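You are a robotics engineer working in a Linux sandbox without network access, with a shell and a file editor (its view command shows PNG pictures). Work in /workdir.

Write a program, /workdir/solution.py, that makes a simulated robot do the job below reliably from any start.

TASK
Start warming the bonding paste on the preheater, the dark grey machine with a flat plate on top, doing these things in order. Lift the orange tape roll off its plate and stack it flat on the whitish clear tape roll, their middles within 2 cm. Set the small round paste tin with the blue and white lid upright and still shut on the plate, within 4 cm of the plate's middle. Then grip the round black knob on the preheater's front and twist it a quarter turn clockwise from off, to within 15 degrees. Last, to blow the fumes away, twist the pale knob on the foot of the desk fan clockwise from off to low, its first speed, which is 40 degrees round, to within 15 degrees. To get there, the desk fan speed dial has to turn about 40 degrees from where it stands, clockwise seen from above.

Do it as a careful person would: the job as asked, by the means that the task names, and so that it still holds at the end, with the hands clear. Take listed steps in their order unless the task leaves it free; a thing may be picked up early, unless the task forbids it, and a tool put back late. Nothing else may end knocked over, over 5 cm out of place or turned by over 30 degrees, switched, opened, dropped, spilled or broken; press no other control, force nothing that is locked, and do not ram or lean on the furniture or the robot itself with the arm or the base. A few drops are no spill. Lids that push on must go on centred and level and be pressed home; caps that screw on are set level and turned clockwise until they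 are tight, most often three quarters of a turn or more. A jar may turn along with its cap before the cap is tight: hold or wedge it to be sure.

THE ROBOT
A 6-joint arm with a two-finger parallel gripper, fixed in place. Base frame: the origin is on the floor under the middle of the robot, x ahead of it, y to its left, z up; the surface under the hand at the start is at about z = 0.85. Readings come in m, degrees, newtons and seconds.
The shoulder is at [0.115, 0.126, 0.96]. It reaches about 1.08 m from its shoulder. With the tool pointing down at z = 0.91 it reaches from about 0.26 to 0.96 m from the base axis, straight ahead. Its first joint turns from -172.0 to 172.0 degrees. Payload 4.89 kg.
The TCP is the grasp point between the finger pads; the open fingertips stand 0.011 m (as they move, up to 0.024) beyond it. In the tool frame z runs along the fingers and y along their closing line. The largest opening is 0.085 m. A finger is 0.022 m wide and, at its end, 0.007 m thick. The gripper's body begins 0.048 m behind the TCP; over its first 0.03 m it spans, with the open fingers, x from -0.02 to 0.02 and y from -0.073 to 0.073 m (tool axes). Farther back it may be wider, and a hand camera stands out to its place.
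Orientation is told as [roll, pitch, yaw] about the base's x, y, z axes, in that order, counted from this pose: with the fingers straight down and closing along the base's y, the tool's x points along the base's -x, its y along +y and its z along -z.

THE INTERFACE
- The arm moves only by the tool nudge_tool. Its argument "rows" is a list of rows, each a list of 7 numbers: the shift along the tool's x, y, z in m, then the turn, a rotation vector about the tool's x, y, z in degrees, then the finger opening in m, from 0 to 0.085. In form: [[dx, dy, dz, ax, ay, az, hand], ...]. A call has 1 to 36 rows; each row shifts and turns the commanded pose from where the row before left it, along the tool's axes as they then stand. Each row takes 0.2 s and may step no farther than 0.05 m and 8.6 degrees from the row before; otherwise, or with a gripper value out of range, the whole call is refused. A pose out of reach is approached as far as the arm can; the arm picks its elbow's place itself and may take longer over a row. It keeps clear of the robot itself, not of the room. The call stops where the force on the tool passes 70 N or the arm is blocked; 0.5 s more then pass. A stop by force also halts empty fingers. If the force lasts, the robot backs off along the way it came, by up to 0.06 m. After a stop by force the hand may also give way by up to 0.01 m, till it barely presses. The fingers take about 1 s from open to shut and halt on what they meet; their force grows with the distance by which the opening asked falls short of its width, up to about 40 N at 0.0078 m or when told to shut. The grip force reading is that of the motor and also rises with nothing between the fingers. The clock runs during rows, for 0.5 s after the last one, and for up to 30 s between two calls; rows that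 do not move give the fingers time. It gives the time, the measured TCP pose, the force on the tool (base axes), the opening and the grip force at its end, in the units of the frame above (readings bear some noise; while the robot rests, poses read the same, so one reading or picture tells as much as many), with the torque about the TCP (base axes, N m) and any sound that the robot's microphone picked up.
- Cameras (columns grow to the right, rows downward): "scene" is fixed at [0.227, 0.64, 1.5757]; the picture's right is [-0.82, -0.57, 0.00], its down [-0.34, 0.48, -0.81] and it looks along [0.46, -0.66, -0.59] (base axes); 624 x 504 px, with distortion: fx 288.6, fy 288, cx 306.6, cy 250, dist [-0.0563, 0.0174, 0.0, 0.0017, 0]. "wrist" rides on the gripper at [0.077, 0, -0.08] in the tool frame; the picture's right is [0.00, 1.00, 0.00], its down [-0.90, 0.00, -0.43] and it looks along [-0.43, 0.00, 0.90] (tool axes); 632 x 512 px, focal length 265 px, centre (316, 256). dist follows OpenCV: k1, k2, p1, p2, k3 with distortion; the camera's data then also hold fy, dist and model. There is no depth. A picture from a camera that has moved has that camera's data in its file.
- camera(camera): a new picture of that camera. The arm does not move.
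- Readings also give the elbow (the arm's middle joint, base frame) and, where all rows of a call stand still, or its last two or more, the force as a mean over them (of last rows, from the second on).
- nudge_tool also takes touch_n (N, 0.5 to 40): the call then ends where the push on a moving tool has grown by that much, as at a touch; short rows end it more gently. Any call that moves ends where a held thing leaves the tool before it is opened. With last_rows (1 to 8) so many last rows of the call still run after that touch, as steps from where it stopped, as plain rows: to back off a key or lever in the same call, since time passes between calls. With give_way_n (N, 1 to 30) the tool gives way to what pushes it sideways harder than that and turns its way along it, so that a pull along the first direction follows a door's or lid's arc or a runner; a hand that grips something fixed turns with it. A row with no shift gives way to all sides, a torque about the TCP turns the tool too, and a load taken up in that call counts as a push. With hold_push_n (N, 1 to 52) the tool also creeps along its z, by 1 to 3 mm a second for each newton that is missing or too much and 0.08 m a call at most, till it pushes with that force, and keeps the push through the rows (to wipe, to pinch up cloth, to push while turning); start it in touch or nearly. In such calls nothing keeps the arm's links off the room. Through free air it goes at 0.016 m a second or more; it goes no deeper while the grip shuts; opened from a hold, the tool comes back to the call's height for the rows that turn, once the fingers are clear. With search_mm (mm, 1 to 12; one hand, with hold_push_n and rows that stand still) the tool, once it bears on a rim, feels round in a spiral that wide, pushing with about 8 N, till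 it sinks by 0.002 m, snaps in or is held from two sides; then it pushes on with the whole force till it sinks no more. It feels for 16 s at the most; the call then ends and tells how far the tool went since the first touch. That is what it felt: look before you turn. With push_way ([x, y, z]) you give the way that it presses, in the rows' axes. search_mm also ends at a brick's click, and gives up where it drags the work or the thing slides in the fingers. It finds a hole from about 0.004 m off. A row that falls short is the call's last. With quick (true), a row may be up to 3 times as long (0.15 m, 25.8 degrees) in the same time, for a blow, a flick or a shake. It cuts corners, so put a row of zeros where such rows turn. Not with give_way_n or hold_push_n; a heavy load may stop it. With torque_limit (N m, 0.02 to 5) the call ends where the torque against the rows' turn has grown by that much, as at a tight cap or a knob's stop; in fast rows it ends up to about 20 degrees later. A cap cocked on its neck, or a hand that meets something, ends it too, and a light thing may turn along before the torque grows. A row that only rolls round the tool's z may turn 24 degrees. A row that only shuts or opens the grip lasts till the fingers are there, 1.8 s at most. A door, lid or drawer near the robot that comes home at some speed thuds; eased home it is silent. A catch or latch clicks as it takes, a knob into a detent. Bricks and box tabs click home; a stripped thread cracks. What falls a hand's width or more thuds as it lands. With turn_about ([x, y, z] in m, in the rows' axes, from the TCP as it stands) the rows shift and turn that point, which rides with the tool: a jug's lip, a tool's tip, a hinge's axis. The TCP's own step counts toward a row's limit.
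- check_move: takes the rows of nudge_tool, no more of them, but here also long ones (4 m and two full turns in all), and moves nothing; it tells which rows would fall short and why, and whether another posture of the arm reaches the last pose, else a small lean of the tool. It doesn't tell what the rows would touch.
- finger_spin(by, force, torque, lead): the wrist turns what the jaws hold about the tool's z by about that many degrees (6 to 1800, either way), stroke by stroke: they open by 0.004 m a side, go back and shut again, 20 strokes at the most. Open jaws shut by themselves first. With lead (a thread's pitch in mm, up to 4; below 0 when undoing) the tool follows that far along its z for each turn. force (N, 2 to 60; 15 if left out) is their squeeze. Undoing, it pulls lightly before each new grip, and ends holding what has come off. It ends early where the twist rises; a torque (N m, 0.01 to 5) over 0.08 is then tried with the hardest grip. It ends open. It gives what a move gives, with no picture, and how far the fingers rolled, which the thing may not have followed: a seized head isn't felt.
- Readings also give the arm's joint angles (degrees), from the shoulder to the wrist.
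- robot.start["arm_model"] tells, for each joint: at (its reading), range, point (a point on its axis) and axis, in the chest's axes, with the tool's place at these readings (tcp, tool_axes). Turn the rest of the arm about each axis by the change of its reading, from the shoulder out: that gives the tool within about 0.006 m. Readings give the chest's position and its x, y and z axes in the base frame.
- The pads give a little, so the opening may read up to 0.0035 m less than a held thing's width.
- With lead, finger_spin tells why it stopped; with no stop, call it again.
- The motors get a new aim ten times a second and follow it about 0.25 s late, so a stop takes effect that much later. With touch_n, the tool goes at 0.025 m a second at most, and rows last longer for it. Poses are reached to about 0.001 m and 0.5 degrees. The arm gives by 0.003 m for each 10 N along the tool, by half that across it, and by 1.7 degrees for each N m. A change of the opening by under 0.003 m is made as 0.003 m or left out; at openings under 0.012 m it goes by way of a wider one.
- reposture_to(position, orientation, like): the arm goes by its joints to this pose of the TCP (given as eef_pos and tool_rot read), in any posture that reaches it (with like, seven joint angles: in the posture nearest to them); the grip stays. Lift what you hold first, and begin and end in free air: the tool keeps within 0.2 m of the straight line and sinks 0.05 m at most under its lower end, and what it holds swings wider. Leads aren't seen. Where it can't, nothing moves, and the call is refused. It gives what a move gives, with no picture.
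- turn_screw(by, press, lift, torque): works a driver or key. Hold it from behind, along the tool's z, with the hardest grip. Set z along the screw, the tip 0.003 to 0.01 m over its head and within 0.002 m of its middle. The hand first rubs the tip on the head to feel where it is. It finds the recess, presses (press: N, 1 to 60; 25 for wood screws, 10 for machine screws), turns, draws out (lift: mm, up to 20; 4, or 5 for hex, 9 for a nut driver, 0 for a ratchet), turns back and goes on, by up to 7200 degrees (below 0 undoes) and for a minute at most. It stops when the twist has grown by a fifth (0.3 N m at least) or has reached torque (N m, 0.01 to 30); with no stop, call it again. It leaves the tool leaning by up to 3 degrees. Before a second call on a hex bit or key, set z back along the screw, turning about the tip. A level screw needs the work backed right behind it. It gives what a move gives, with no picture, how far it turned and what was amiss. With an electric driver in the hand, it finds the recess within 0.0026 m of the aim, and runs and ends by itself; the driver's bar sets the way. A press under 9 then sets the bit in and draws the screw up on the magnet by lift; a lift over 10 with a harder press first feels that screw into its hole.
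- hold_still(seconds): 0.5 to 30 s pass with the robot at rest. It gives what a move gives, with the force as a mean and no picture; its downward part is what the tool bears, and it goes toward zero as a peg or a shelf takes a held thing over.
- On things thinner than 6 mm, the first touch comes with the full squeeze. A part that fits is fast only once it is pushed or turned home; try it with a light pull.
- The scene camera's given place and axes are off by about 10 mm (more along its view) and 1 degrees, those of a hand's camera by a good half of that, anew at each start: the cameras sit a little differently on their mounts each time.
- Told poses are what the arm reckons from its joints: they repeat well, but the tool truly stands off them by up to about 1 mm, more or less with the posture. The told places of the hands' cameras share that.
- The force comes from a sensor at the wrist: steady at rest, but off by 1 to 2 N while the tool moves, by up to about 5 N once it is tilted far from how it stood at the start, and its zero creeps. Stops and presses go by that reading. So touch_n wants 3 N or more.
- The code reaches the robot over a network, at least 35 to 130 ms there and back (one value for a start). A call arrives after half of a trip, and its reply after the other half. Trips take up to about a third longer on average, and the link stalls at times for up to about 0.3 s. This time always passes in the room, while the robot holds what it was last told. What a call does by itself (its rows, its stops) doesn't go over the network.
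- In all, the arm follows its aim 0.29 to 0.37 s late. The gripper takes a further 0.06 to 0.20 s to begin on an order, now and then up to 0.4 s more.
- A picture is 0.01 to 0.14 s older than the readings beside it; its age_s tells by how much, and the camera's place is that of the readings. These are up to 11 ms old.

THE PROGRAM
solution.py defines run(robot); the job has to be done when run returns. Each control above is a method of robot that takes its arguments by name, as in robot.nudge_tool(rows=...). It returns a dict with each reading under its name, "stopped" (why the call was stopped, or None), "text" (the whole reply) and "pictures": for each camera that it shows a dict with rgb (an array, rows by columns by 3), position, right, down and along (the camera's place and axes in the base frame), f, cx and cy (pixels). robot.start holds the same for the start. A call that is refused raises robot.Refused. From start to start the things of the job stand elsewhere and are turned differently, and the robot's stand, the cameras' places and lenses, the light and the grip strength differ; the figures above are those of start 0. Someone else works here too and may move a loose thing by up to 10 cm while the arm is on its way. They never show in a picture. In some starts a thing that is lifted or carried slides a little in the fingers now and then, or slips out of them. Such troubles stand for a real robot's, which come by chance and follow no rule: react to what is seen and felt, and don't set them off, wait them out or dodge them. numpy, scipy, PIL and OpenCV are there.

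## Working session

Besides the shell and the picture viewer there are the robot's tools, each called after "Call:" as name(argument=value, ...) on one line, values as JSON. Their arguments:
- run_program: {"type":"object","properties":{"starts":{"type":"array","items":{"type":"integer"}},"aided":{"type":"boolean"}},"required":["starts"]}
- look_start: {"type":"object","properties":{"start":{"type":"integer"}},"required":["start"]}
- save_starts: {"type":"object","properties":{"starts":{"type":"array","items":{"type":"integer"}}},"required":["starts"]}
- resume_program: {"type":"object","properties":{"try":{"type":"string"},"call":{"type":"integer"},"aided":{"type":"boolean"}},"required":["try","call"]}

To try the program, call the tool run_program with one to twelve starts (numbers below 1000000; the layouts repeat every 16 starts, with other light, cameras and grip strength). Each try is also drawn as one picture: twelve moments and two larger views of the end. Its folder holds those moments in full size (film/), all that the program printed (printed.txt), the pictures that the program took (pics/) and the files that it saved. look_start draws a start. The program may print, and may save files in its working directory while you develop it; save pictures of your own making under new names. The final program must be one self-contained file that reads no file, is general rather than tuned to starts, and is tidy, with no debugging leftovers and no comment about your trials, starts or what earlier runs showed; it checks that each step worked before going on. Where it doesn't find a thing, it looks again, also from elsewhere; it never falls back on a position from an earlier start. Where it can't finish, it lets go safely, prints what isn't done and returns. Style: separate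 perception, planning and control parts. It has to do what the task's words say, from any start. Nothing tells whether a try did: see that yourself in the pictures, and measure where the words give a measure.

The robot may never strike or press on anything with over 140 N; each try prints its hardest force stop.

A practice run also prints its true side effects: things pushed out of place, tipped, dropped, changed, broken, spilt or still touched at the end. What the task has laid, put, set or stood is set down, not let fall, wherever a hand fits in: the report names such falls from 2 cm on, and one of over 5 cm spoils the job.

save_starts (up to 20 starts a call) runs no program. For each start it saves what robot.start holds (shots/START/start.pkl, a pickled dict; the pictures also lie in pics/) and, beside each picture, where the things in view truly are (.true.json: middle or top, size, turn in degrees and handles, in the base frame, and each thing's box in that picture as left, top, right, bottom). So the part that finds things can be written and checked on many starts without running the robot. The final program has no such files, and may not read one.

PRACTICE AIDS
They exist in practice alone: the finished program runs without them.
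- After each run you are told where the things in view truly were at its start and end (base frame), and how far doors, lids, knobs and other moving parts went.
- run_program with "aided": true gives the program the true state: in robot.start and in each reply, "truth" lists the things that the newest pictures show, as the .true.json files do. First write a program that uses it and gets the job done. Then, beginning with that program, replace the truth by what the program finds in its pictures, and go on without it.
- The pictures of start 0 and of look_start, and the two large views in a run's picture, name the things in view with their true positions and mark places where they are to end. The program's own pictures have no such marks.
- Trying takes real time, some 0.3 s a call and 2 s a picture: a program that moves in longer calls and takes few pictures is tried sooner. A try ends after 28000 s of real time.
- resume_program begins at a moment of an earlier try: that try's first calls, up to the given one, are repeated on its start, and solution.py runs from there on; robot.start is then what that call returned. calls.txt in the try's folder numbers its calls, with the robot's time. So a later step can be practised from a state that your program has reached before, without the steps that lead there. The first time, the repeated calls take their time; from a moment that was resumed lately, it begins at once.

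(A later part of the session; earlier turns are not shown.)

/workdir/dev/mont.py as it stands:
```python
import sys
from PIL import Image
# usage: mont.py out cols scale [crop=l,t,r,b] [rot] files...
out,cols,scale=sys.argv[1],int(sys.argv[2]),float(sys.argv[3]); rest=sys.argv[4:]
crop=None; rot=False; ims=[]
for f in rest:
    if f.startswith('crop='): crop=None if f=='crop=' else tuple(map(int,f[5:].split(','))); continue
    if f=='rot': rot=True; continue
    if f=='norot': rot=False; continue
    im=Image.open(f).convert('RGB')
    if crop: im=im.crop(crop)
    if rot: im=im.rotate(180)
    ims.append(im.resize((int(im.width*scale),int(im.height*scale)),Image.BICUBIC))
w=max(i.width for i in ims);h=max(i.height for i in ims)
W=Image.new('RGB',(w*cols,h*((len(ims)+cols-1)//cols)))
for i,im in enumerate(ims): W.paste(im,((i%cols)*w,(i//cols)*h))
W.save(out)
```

```bash
cd /workdir; head -45 runs/003_start0/printed.txt | cut -c1-330; ls runs/003_start0/pics/*.png | xargs -n1 basename | tr '\n' ' '
```

```text
go [0.72 0.   1.12] [0. 0. 0.] -> [0.7203, -0.0001, 1.1197] [-0.1, 0.2, 0.1] F [0.2, 0.4, -0.2] T [-0.08, 0.03, 0.0] o 0.0853 0.1  
grip 0.085 -> [0.72, -0.0, 1.1196] [0.0, 0.0, 0.1] F [-0.2, 0.6, -0.4] T [-0.08, -0.03, 0.01] o 0.0853 0.1  ['mean force: [-0.22, 0.62, -0.28]']
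grip 0.085 -> [0.72, -0.0, 1.1197] [0.0, 0.0, 0.1] F [-0.1, 0.7, -0.2] T [-0.09, -0.03, 0.0] o 0.0853 0.1  ['mean force: [-0.23, 0.66, -0.28]']
go [0.909 0.089 1.   ] [0. 0. 0.] -> [0.9089, 0.0886, 1.0008] [0.1, -0.1, 0.1] F [-0.4, 0.9, 0.4] T [-0.12, -0.06, 0.02] o 0.0349 0.1  
go [0.909 0.089 0.965] [0. 0. 0.] -> [0.9093, 0.0885, 0.9654] [-0.1, 0.3, -0.4] F [0.4, 0.7, 0.6] T [-0.1, 0.05, -0.01] o 0.0349 0.1  
go [0.909 0.089 0.94 ] [0. 0. 0.] -> [0.9092, 0.0887, 0.9517] [0.1, -0.1, 0.1] F [0.3, 0.6, 0.6] T [-0.09, 0.0, 0.02] o 0.0349 0.0 stopped in row 7: the force on the tool changed by as much as was asked; the commanded pose now lies on the row's line, as far along as the tool got ["stopped in row 7: the force on the tool changed 
grip 0.035 -> [0.9092, 0.0886, 0.9517] [0.1, -0.1, 0.1] F [0.0, 0.8, 0.5] T [-0.11, 0.0, 0.0] o 0.0349 0.0  ['mean force: [0.1, 0.66, 0.62]']
go [0.9092 0.0886 0.9547] [0. 0. 0.] -> [0.9092, 0.0886, 0.9546] [0.1, -0.2, 0.1] F [-0.2, 0.9, -0.2] T [-0.13, -0.02, 0.0] o 0.0349 0.1  
grip 0.0 -> [0.9093, 0.0887, 0.9544] [-0.2, 0.3, 0.1] F [-0.8, 0.5, -0.3] T [-0.09, -0.1, 0.0] o 0.0099 39.9  ['mean force: [-0.69, 0.52, -0.37]']
go [0.9093 0.0887 0.9844] [0. 0. 0.] -> [0.9088, 0.0883, 0.984] [0.2, -0.1, 0.1] F [0.1, 0.6, -1.0] T [-0.07, 0.02, 0.0] o 0.0099 40.0  
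go [0.615 0.144 0.985] [0. 0. 0.] -> [0.6147, 0.1462, 0.9842] [-0.1, -0.2, -0.5] F [0.2, 0.2, 0.1] T [-0.01, 0.02, -0.01] o 0.0099 39.8  
go [0.615 0.144 0.9  ] [0. 0. 0.] -> [0.6156, 0.1443, 0.8996] [0.0, -0.1, 0.1] F [0.0, 0.6, -0.4] T [-0.06, 0.0, 0.01] o 0.0099 40.4  
go [0.615 0.144 0.875] [0. 0. 0.] -> [0.615, 0.1436, 0.8883] [0.0, 0.0, 0.1] F [-0.2, 0.3, 0.8] T [-0.06, 0.05, 0.0] o 0.0099 40.0 stopped in row 7: the force on the tool changed by as much as was asked; the commanded pose now lies on the row's line, as far along as the tool got ["stopped in row 7: the force on the tool changed 
grip 0.03 -> [0.615, 0.1436, 0.8883] [-0.1, 0.0, 0.1] F [-0.1, 0.5, 0.1] T [-0.08, -0.02, 0.0] o 0.0295 0.1  ['mean force: [0.07, 0.55, 0.15]']
go [0.615  0.1436 0.9883] [0. 0. 0.] -> [0.615, 0.1438, 0.988] [-0.1, -0.1, 0.1] F [0.5, 0.9, 0.1] T [-0.11, 0.08, -0.01] o 0.0295 0.0  
grip 0.085 -> [0.615, 0.144, 0.988] [-0.1, 0.0, 0.1] F [0.6, 0.7, -0.2] T [-0.1, 0.09, 0.0] o 0.0853 0.0  ['mean force: [0.47, 0.78, -0.04]']
{'name': 'heat tape roll', 'centre': [0.617, 0.103, 0.867], 'size': [0.092, 0.092, 0.01], 'yaw': 170.0, 'tilt': 0, 'foot_top_z': [0.862, 0.872]} {'name': 'clear tape roll', 'centre': [0.615, 0.102, 0.856], 'size': [0.092, 0.092, 0.012], 'yaw': 87.0, 'tilt': 0, 'foot_top_z': [0.85, 0.862]}
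go [ 0.657 -0.06   0.96 ] [0. 0. 0.] -> [0.6571, -0.0604, 0.96] [0.0, 0.0, 0.1] F [-0.4, 0.9, 0.0] T [-0.14, -0.06, 0.0] o 0.0853 0.0  
go [ 0.657 -0.06   0.874] [0. 0. 0.] -> [0.6569, -0.0596, 0.8743] [-0.1, 0.0, 0.1] F [0.2, 1.0, 0.1] T [-0.14, 0.04, 0.01] o 0.0853 0.1  
grip 0.0 -> [0.6569, -0.0598, 0.8737] [-0.1, 0.0, 0.1] F [0.4, 0.8, -0.2] T [-0.12, 0.03, 0.02] o 0.0556 38.9  ['mean force: [0.23, 1.03, -0.05]']
go [ 0.657 -0.06   0.975] [0. 0. 0.] -> [0.657, -0.0603, 0.975] [0.3, 0.0, -0.4] F [0.2, 0.3, -1.1] T [-0.04, 0.03, 0.0] o 0.0556 38.5  
go [0.88  0.055 0.975] [0. 0. 0.] -> [0.8794, 0.0569, 0.9748] [-0.3, 0.1, 0.1] F [0.3, 1.0, -0.7] T [-0.13, 0.05, 0.02] o 0.0556 38.5  
go [0.88  0.055 0.94 ] [0. 0. 0.] -> [0.8806, 0.055, 0.9521] [0.0, -0.2, 0.1] F [1.0, 0.7, 0.2] T [-0.08, 0.1, 0.02] o 0.0556 38.2 stopped in row 10: the force on the tool changed by as much as was asked; the commanded pose now lies on the row's line, as far along as the tool got ["stopped in row 10: the force on the tool change
grip 0.085 -> [0.8805, 0.055, 0.9521] [0.0, -0.2, 0.1] F [0.4, 0.8, -0.1] T [-0.12, 0.06, 0.01] o 0.0853 0.1  ['mean force: [0.34, 0.72, -0.03]']
go [0.8805 0.055  1.0121] [0. 0. 0.] -> [0.8808, 0.0546, 1.0115] [0.2, 0.1, 0.1] F [0.0, 0.2, -0.7] T [-0.04, 0.01, 0.01] o 0.0853 0.1  
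{'name': 'paste tin lid', 'centre': [0.881, 0.055, 0.943], 'size': [0.056, 0.056, 0.009], 'yaw': -90.0, 'tilt': 0, 'foot_top_z': [0.938, 0.947]} {'name': 'bonding paste tin', 'centre': [0.657, -0.06, 0.959], 'size': [0.05, 0.05, 0.016], 'yaw': -91.0, 'tilt': 0, 'foot_top_z': [0.951, 0.968]}
go [0.699 0.    1.004] [  0. -30.   0.] -> [0.6983, 0.0003, 1.0045] [0.2, -30.0, 0.0] F [0.6, -0.5, -0.8] T [0.07, 0.01, 0.11] o 0.0853 0.0  
go [0.719 0.    0.924] [  0. -35.   0.] -> [0.7191, -0.0001, 0.9243] [-0.2, -34.8, 0.0] F [-0.5, -0.6, -1.0] T [0.04, -0.14, 0.12] o 0.0853 0.1  
go [0.727  0.0294 0.9134] [-46.8 -14.   14.4] -> [0.7275, 0.0293, 0.9137] [-46.7, -14.0, 14.3] F [-0.9, 1.5, 0.9] T [0.0, -0.03, 0.04] o 0.0452 0.0  
go [0.7473 0.0094 0.8934] [-46.8 -14.   14.4] -> [0.747, 0.009, 0.8928] [-46.8, -14.0, 14.2] F [-0.7, 1.6, 1.0] T [-0.01, 0.01, 0.02] o 0.0452 0.0  
grip 0.0 -> [0.747, 0.0088, 0.8932] [-46.9, -14.0, 14.3] F [-0.3, -0.6, 2.9] T [-0.04, 0.01, 0.02] o 0.026 39.7  ['mean force: [-0.44, 0.41, 2.13]']
go [0.747  0.0061 0.8952] [-31.7 -17.2  10.2] -> [0.7471, 0.0061, 0.895] [-31.5, -17.5, 10.2] F [0.5, -0.8, 1.1] T [-0.03, -0.07, -0.18] o 0.026 39.7  
15.4
go [0.747  0.003  0.8964] [-16.  -19.2   5.3] -> [0.747, 0.0034, 0.8967] [-16.4, -19.2, 5.3] F [0.9, -1.5, 0.7] T [-0.06, -0.05, -0.01] o 0.026 39.5  
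29.8
go [ 7.470e-01 -3.000e-04  8.967e-01] [ -0.1 -19.9  -0.1] -> [0.747, 0.0, 0.8969] [0.0, -20.0, -0.2] F [-0.1, -0.4, 2.3] T [0.0, -0.14, 0.07] o 0.026 40.0  
45.3
go [ 0.747  -0.0036  0.8962] [ 15.8 -19.2  -5.4] -> [0.7471, -0.0033, 0.8966] [15.9, -19.0, -5.4] F [-0.9, 1.5, 2.7] T [0.07, -0.05, 0.05] o 0.026 39.7  
60.3
go [ 0.747  -0.0066  0.8949] [ 31.4 -17.1 -10.3] -> [0.7469, -0.0063, 0.8953] [31.5, -17.2, -10.4] F [0.9, 3.0, 3.7] T [0.1, -0.04, 0.06] o 0.026 40.3  
75.2
go [ 0.747  -0.0092  0.8928] [ 46.6 -13.9 -14.4] -> [0.7472, -0.009, 0.8933] [46.6, -13.8, -14.2] F [-2.5, 2.8, 3.6] T [0.15, -0.15, 0.09] o 0.026 39.9  
90.2
grip 0.045 -> [0.7472, -0.009, 0.8933] [46.7, -13.8, -14.2] F [-0.3, -0.4, -1.7] T [0.11, -0.1, 0.07] o 0.0452 0.0  ['mean force: [0.07, -0.21, -1.66]']
go [ 0.7271 -0.029   0.9133] [ 46.7 -13.8 -14.2] -> [0.7271, -0.0299, 0.9115] [46.7, -13.9, -14.3] F [0.9, -0.3, -2.2] T [0.15, 0.01, 0.16] o 0.0452 0.0  
000_scene.png 000_wrist.png 004_wrist.png 007_wrist.png 014_wrist.png 016_wrist.png 018_wrist.png 020_wrist.png 026_wrist.png 029_wrist.png 032_wrist.png 034_wrist.png 040_wrist.png 044_wrist.png 048_wrist.png 050_wrist.png 051_scene.png 053_wrist.png 055_wrist.png 057_wrist.png 060_wrist.png 062_wrist.png 064_wrist.png 065_scene.png 069_wrist.png 073_wrist.png 075_wrist.png 078_wrist.png 080_wrist.png 081_scene.png 083_wrist.png 085_wrist.png 087_wrist.png 089_wrist.png 090_scene.png 093_wrist.png 096_wrist.png 097_scene.png 
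```

```bash
cd /workdir/runs/003_start0/pics; python3 /workdir/dev/mont.py /tmp/a.png 3 0.68 rot 007_wrist.png 016_wrist.png 018_wrist.png 020_wrist.png 026_wrist.png 034_wrist.png 050_wrist.png 069_wrist.png 075_wrist.png 080_wrist.png 089_wrist.png 093_wrist.png
```

```text
(no output)
```

View /tmp/a.png

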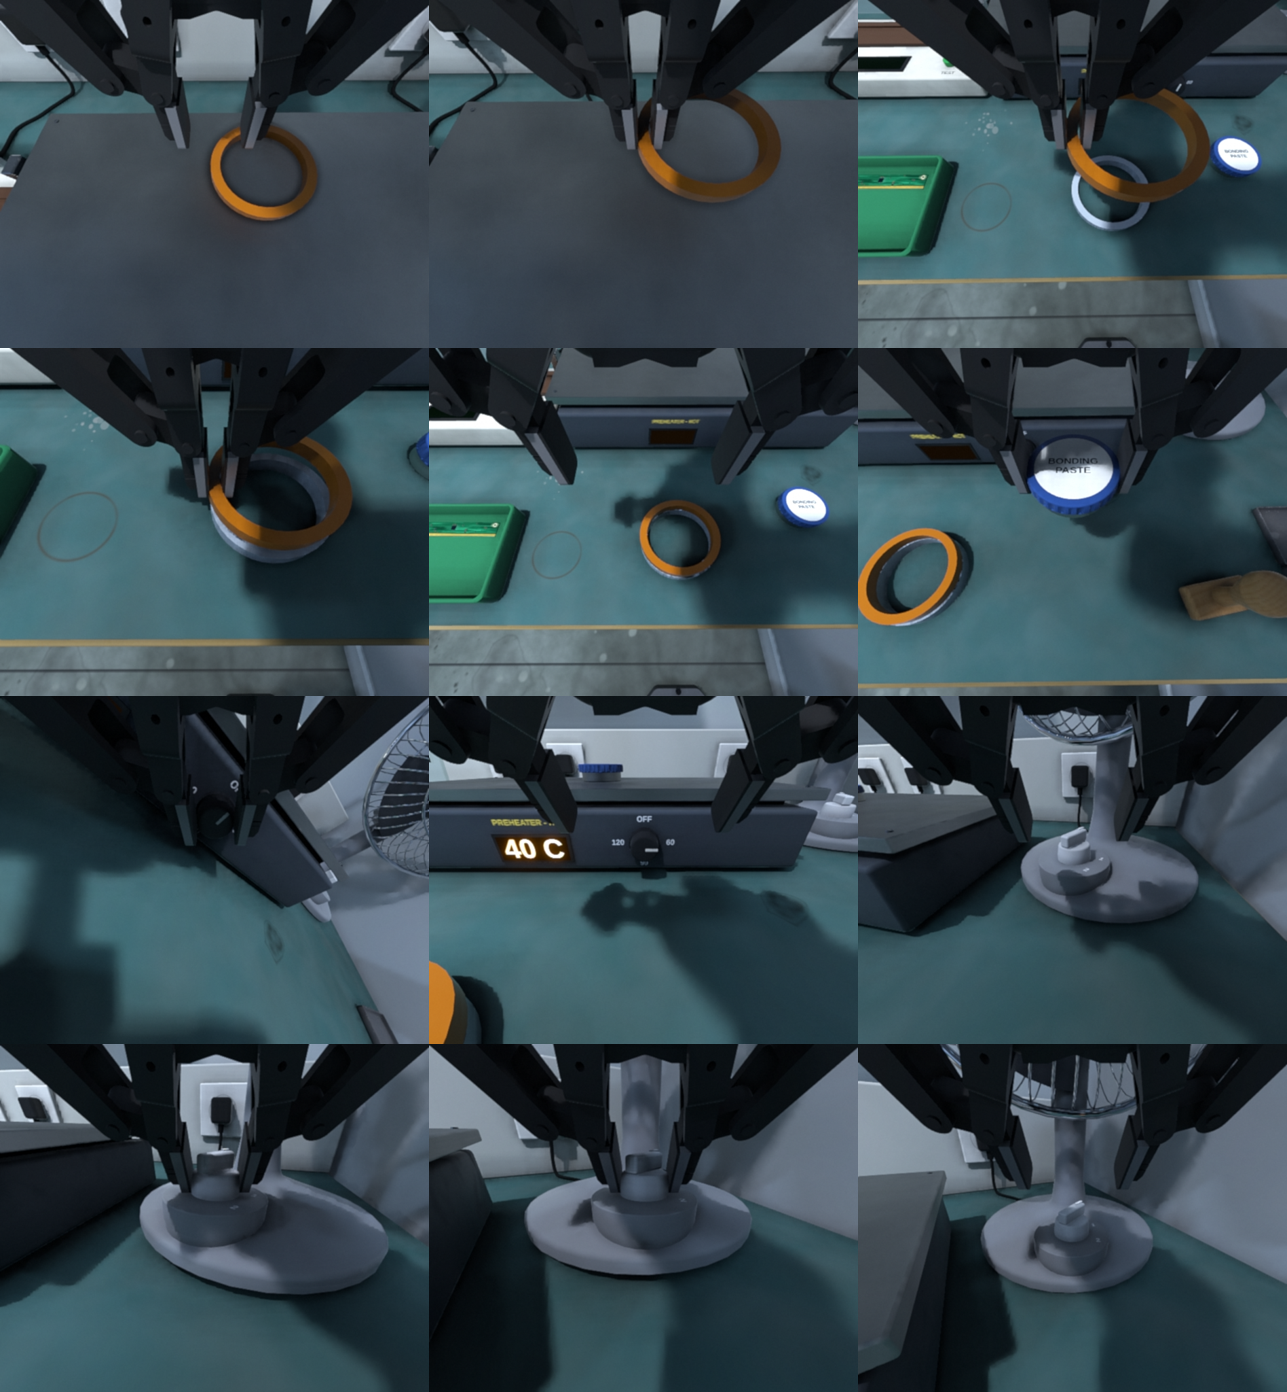

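```bash
cd /workdir; cat > /tmp/f.py <<'E'
import cv2,numpy as np
def proj(P):
    c=np.array([0.077,0,-0.08]); a=np.radians(25.3)
    along=np.array([-np.sin(a),0,np.cos(a)]);down=np.array([-np.cos(a),0,-np.sin(a)]);right=np.array([0,1.,0])
    d=np.array(P)-c
    return np.array([316+265.4*(d@right)/(d@along),256+265.4*(d@down)/(d@along)])
out=[]
for f in ['shots/1/pics/000_wrist.png','runs/002_start0/pics/011_wrist.png']:
    im=cv2.imread(f); im=(255*(im/255.)**0.6).astype(np.uint8)
    im=cv2.resize(im[290:512,40:592],None,fx=2.3,fy=2.3,interpolation=cv2.INTER_CUBIC)
    for s in (-1,1):
        for x in (-.011,.011):
            for y in (.0426,.0496):
                for z in (.011,-.0265):
                    u=(proj([x,s*y,z])-[40,290]+.5)*2.3-.5
                    cv2.circle(im,(int(u[0]),int(u[1])),2,(0,0,255),-1)
    out.append(im)
cv2.imwrite('/tmp/a.png',np.vstack(out))
E
python3 /tmp/f.py
```

```text
(no output)
```

View /tmp/a.png

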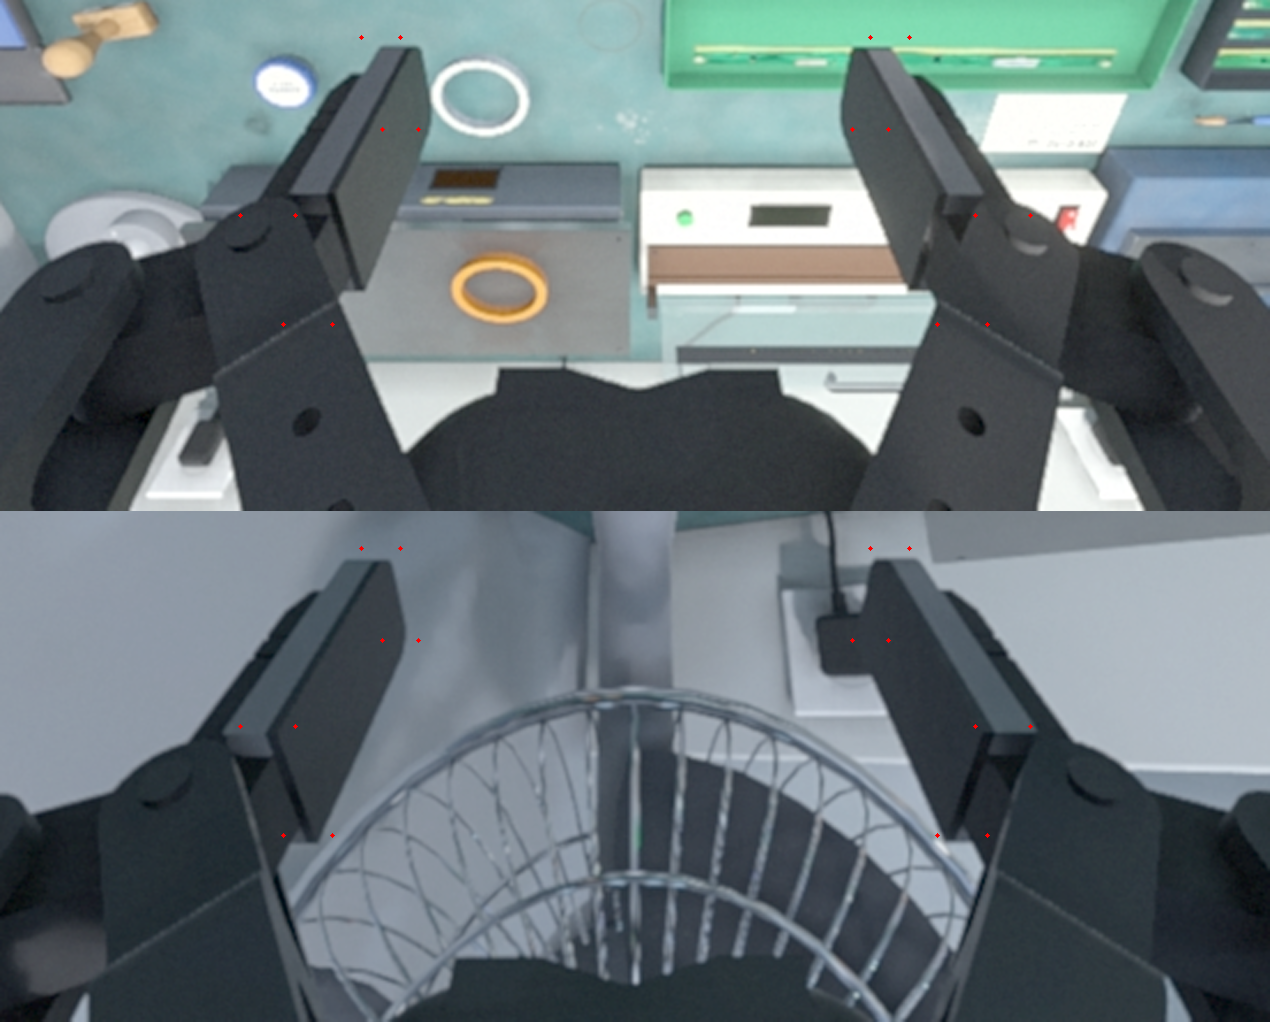

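```bash
cd /workdir; cat > dev/base.py <<'E'
import numpy as np, pickle, json
from scipy.spatial.transform import Rotation as Rot
R0=np.diag([-1.,1.,-1.])
UP=np.array([0,0,1.])
def rot_of(rpy): return Rot.from_euler('xyz',rpy,degrees=True).as_matrix()@R0
def rpy_of(R): return Rot.from_matrix(R@R0).as_euler('xyz',degrees=True)
def about(ax,deg): return Rot.from_rotvec(np.array(ax,float)*np.radians(deg)).as_matrix()
def lean(elev,az=0.):
    return Rot.from_euler('yz',[-(90-elev),az],degrees=True).as_matrix()@R0
def tip(w):
    f=lambda w: np.sqrt(0.05715**2-(w/2-0.005)**2)
    return 0.011+f(w)-f(0.085)
def arc(p,R,c,ax,deg,n):
    return [(c+about(ax,deg*k/n)@(p-c),about(ax,deg*k/n)@R) for k in range(1,n+1)]
def viewpose(t,d,beta,az):
    R=lean(beta+25.3,az); b,a=np.radians([beta,az])
    cam=np.array(t)-d*np.array([np.cos(b)*np.cos(a),np.cos(b)*np.sin(a),-np.sin(b)])
    return cam-R@np.array([0.077,0,-0.08]),R
class Arm:
    def __init__(s,robot):
        s.r=robot; s.last=robot.start; s.hand=min(0.085,robot.start['opening']); s.truth={}; s.note(robot.start); s.sync(); s.shots=[]
    def sync(s): s.p=np.array(s.last['eef_pos'],float); s.R=rot_of(s.last['tool_rot'])
    def note(s,rep):
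        for t in rep.get('truth',[]):
            o=s.truth.get(t['name'])
            if o and 'centre' in t and np.linalg.norm(np.array(o['centre'])-t['centre'])>0.004: print('   MOVED',t['name'],o['centre'],t['centre'],t.get('tilt'))
            s.truth[t['name']]=t
    def cam(s,tag,c='wrist'):
        s.last=s.r.nudge_tool(rows=[[0,0,0,0,0,0,s.hand]])
        r=s.r.camera(camera=c); s.note(r)
        s.shots.append(dict(tag=tag,pic=r['pictures'][c],read={k:s.last[k] for k in('eef_pos','tool_rot','opening','clock')},truth=dict(s.truth)))
        return r
    def save(s): pickle.dump(s.shots,open('shots.pkl','wb'))
    def rows(s,poses,hand,step=0.045,turn=8.):
        p,R=s.p,s.R; rows=[]
        for q,Q in poses:
            q=np.array(q,float); rv=Rot.from_matrix(R.T@Q).as_rotvec()
            n=max(1,int(np.ceil(max(np.linalg.norm(q-p)/step,np.degrees(np.linalg.norm(rv))/turn))))
            d=(q-p)/n; dR=Rot.from_rotvec(rv/n).as_matrix()
            for i in range(n):
                rows.append([*(R.T@d),*np.degrees(rv/n),hand]); R=R@dR
            p=q
        return [[float(v) for v in r] for r in rows]
    def show(s,tag):
        l=s.last; s.note(l)
        extra=[x for x in l['text'].split('\n') if x.split(':')[0] not in ('clock','eef_pos','tool_rot','contact_force','torque','opening','gripper_force','joint angles','elbow','chest position','chest axes',"joints allow a turn about the tool's z of",'mean force') and x!=l['stopped']]
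        print(l['clock'],tag,'->',l['eef_pos'],l['tool_rot'],'F',l['contact_force'],'T',l['torque'],'o',l['opening'],l['gripper_force'],l['stopped'] or '',extra or '')
    def path(s,poses,hand=None,step=0.045,turn=8.,**kw):
        if hand is not None: s.hand=hand
        rows=s.rows(poses,s.hand,step,turn)
        for i in range(0,len(rows),36):
            s.last=s.r.nudge_tool(rows=rows[i:i+36],**kw)
            if s.last['stopped']: break
        s.p,s.R=np.array(poses[-1][0],float),poses[-1][1]
        if s.last['stopped'] or np.linalg.norm(s.p-s.last['eef_pos'])>0.005: s.sync()
        s.show('go %s'%(np.round(poses[-1][0],4).tolist()))
        return s.last
    def go(s,q,Q=None,hand=None,**kw):
        return s.path([(q,s.R if Q is None else Q)],hand,**kw)
    def grip(s,w,n=1,**kw):
        s.hand=w; s.last=s.r.nudge_tool(rows=[[0,0,0,0,0,0,w]]*n,**kw); s.show('grip %s'%w)
E
cat dev/base.py > solution.py; cat >> solution.py <<'E'
def run(robot):
    a=Arm(robot)
    try: job(a)
    finally: a.save(); print('\n'*1500)
def job(a):
    D=lean(90); T=a.truth
    C=lambda n: np.array(T[n]['centre'])
    a.go([0.60,-0.08,1.22],lean(70)); a.cam('over')
    a.go([0.60,0.17,1.22],lean(70)); a.cam('over')
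    m=np.array(T['preheater plate']['top'])
    a.go(*viewpose(m,0.33,45,0)); a.cam('plate')
    a.go(*viewpose(C('heat tape roll'),0.2,50,0)); a.cam('ring')
    L=lean(78) if m[0]>0.9 or C('heat tape roll')[0]>0.9 else D
    off=np.array([0,0.042 if C('heat tape roll')[1]<m[1] else -0.042,0])-0.022*L[:,2]*[1,1,0]
    g=C('heat tape roll')+off
    a.go([g[0],g[1],0.99],L,0.035); a.cam('ringhover')
    g=C('heat tape roll')+off
    a.go([g[0],g[1],0.99],L); a.go([g[0],g[1],0.965],L)
    a.go([g[0],g[1],0.94],L,step=0.003,touch_n=4)
    a.go(a.p+UP*0.002,L); a.grip(0.0)
    a.go(a.p+UP*0.02,L); a.cam('ringheld')
    g=C('clear tape roll')+off
    a.go([g[0],g[1],0.975],L); a.cam('ringcarry')
    g=C('clear tape roll')+off
    a.go([g[0],g[1],0.91],L); a.cam('ringlow')
    a.go([g[0],g[1],0.875],L,step=0.003,touch_n=4)
    a.grip(0.03); a.go(a.p+UP*0.08); a.grip(0.085); a.go(*viewpose(C('clear tape roll'),0.2,50,0)); a.cam('stack')
    tn='paste tin lid' if 'paste tin lid' in T else 'bonding paste tin'
    a.go(*viewpose(C(tn),0.18,60,0)); a.cam('tin')
    t=C(tn)-0.01*L[:,2]
    a.go([t[0],t[1],0.92],L); a.cam('tinhover')
    t=C(tn)-0.01*L[:,2]
    a.go([t[0],t[1],0.875],L); a.grip(0.0)
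    a.go([t[0],t[1],0.975],L); a.cam('tinheld')
    a.go([m[0],m[1],0.975],L); a.cam('tincarry'); a.go([m[0],m[1],0.94],L,step=0.003,touch_n=4)
    a.grip(0.085); a.go(a.p+UP*0.05-0.02*L[:,2],L); a.go(*viewpose(m,0.25,45,0)); a.cam('tinplaced')
    k=np.array(T['preheater dial']['pivot']); ax=np.array([1.,0,0])
    a.go(*viewpose(k,0.25,40,0)); a.cam('knobfar')
    a.go(*viewpose(k,0.17,30,-20)); a.cam('knob')
    a.go(*viewpose(k,0.17,30,20)); a.cam('knob')
    R=lean(70); corner=k-0.003*ax-0.006*UP; p=corner-tip(0.024)*R[:,2]+0.011*R[:,0]
    p,R=arc(p,R,k,ax,-45,1)[0]
    a.go(p-0.03*R[:,2]-0.02*ax,R,0.045); a.go(p,R,step=0.01); a.grip(0.0)
    a.path(arc(a.p,a.R,k,ax,90,18))
    a.grip(0.045); a.go(a.p-0.03*a.R[:,2]-0.02*ax)
    a.go(*viewpose(k,0.17,30,0),0.085); a.cam('knobdone')
    d=np.array(T['desk fan speed dial']['pivot'])
    a.go(k+[-0.07,0,0.15],lean(60))
    a.go(*viewpose(d+UP*0.012,0.32,40,-10)); a.cam('fanfar')
    a.go(*viewpose(d+UP*0.012,0.24,35,-30)); a.cam('fan')
    a.go(*viewpose(d+UP*0.012,0.24,35,10)); a.cam('fan')
    R=lean(45,13); fw=np.array([np.cos(np.radians(13)),np.sin(np.radians(13)),0])
    p=d+0.002*UP-tip(0.03)*R[:,2]-0.011*R[:,0]
    a.go(p-0.04*fw+0.025*UP,R); a.cam('fannear'); a.grip(0.05); a.go(p,R,step=0.01); a.grip(0.0)
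    a.path(arc(a.p,a.R,d,-UP,40,10))
    a.grip(0.05); a.go(a.p-0.05*a.R[:,2])
    a.go(*viewpose(d+UP*0.012,0.24,35,-30),0.085); a.cam('fandone')
    a.go(*viewpose(d+UP*0.012,0.24,35,10)); a.cam('fandone')
    a.go([0.60,0.05,1.22],lean(70)); a.cam('end')
E
```

```text
(no output)
```

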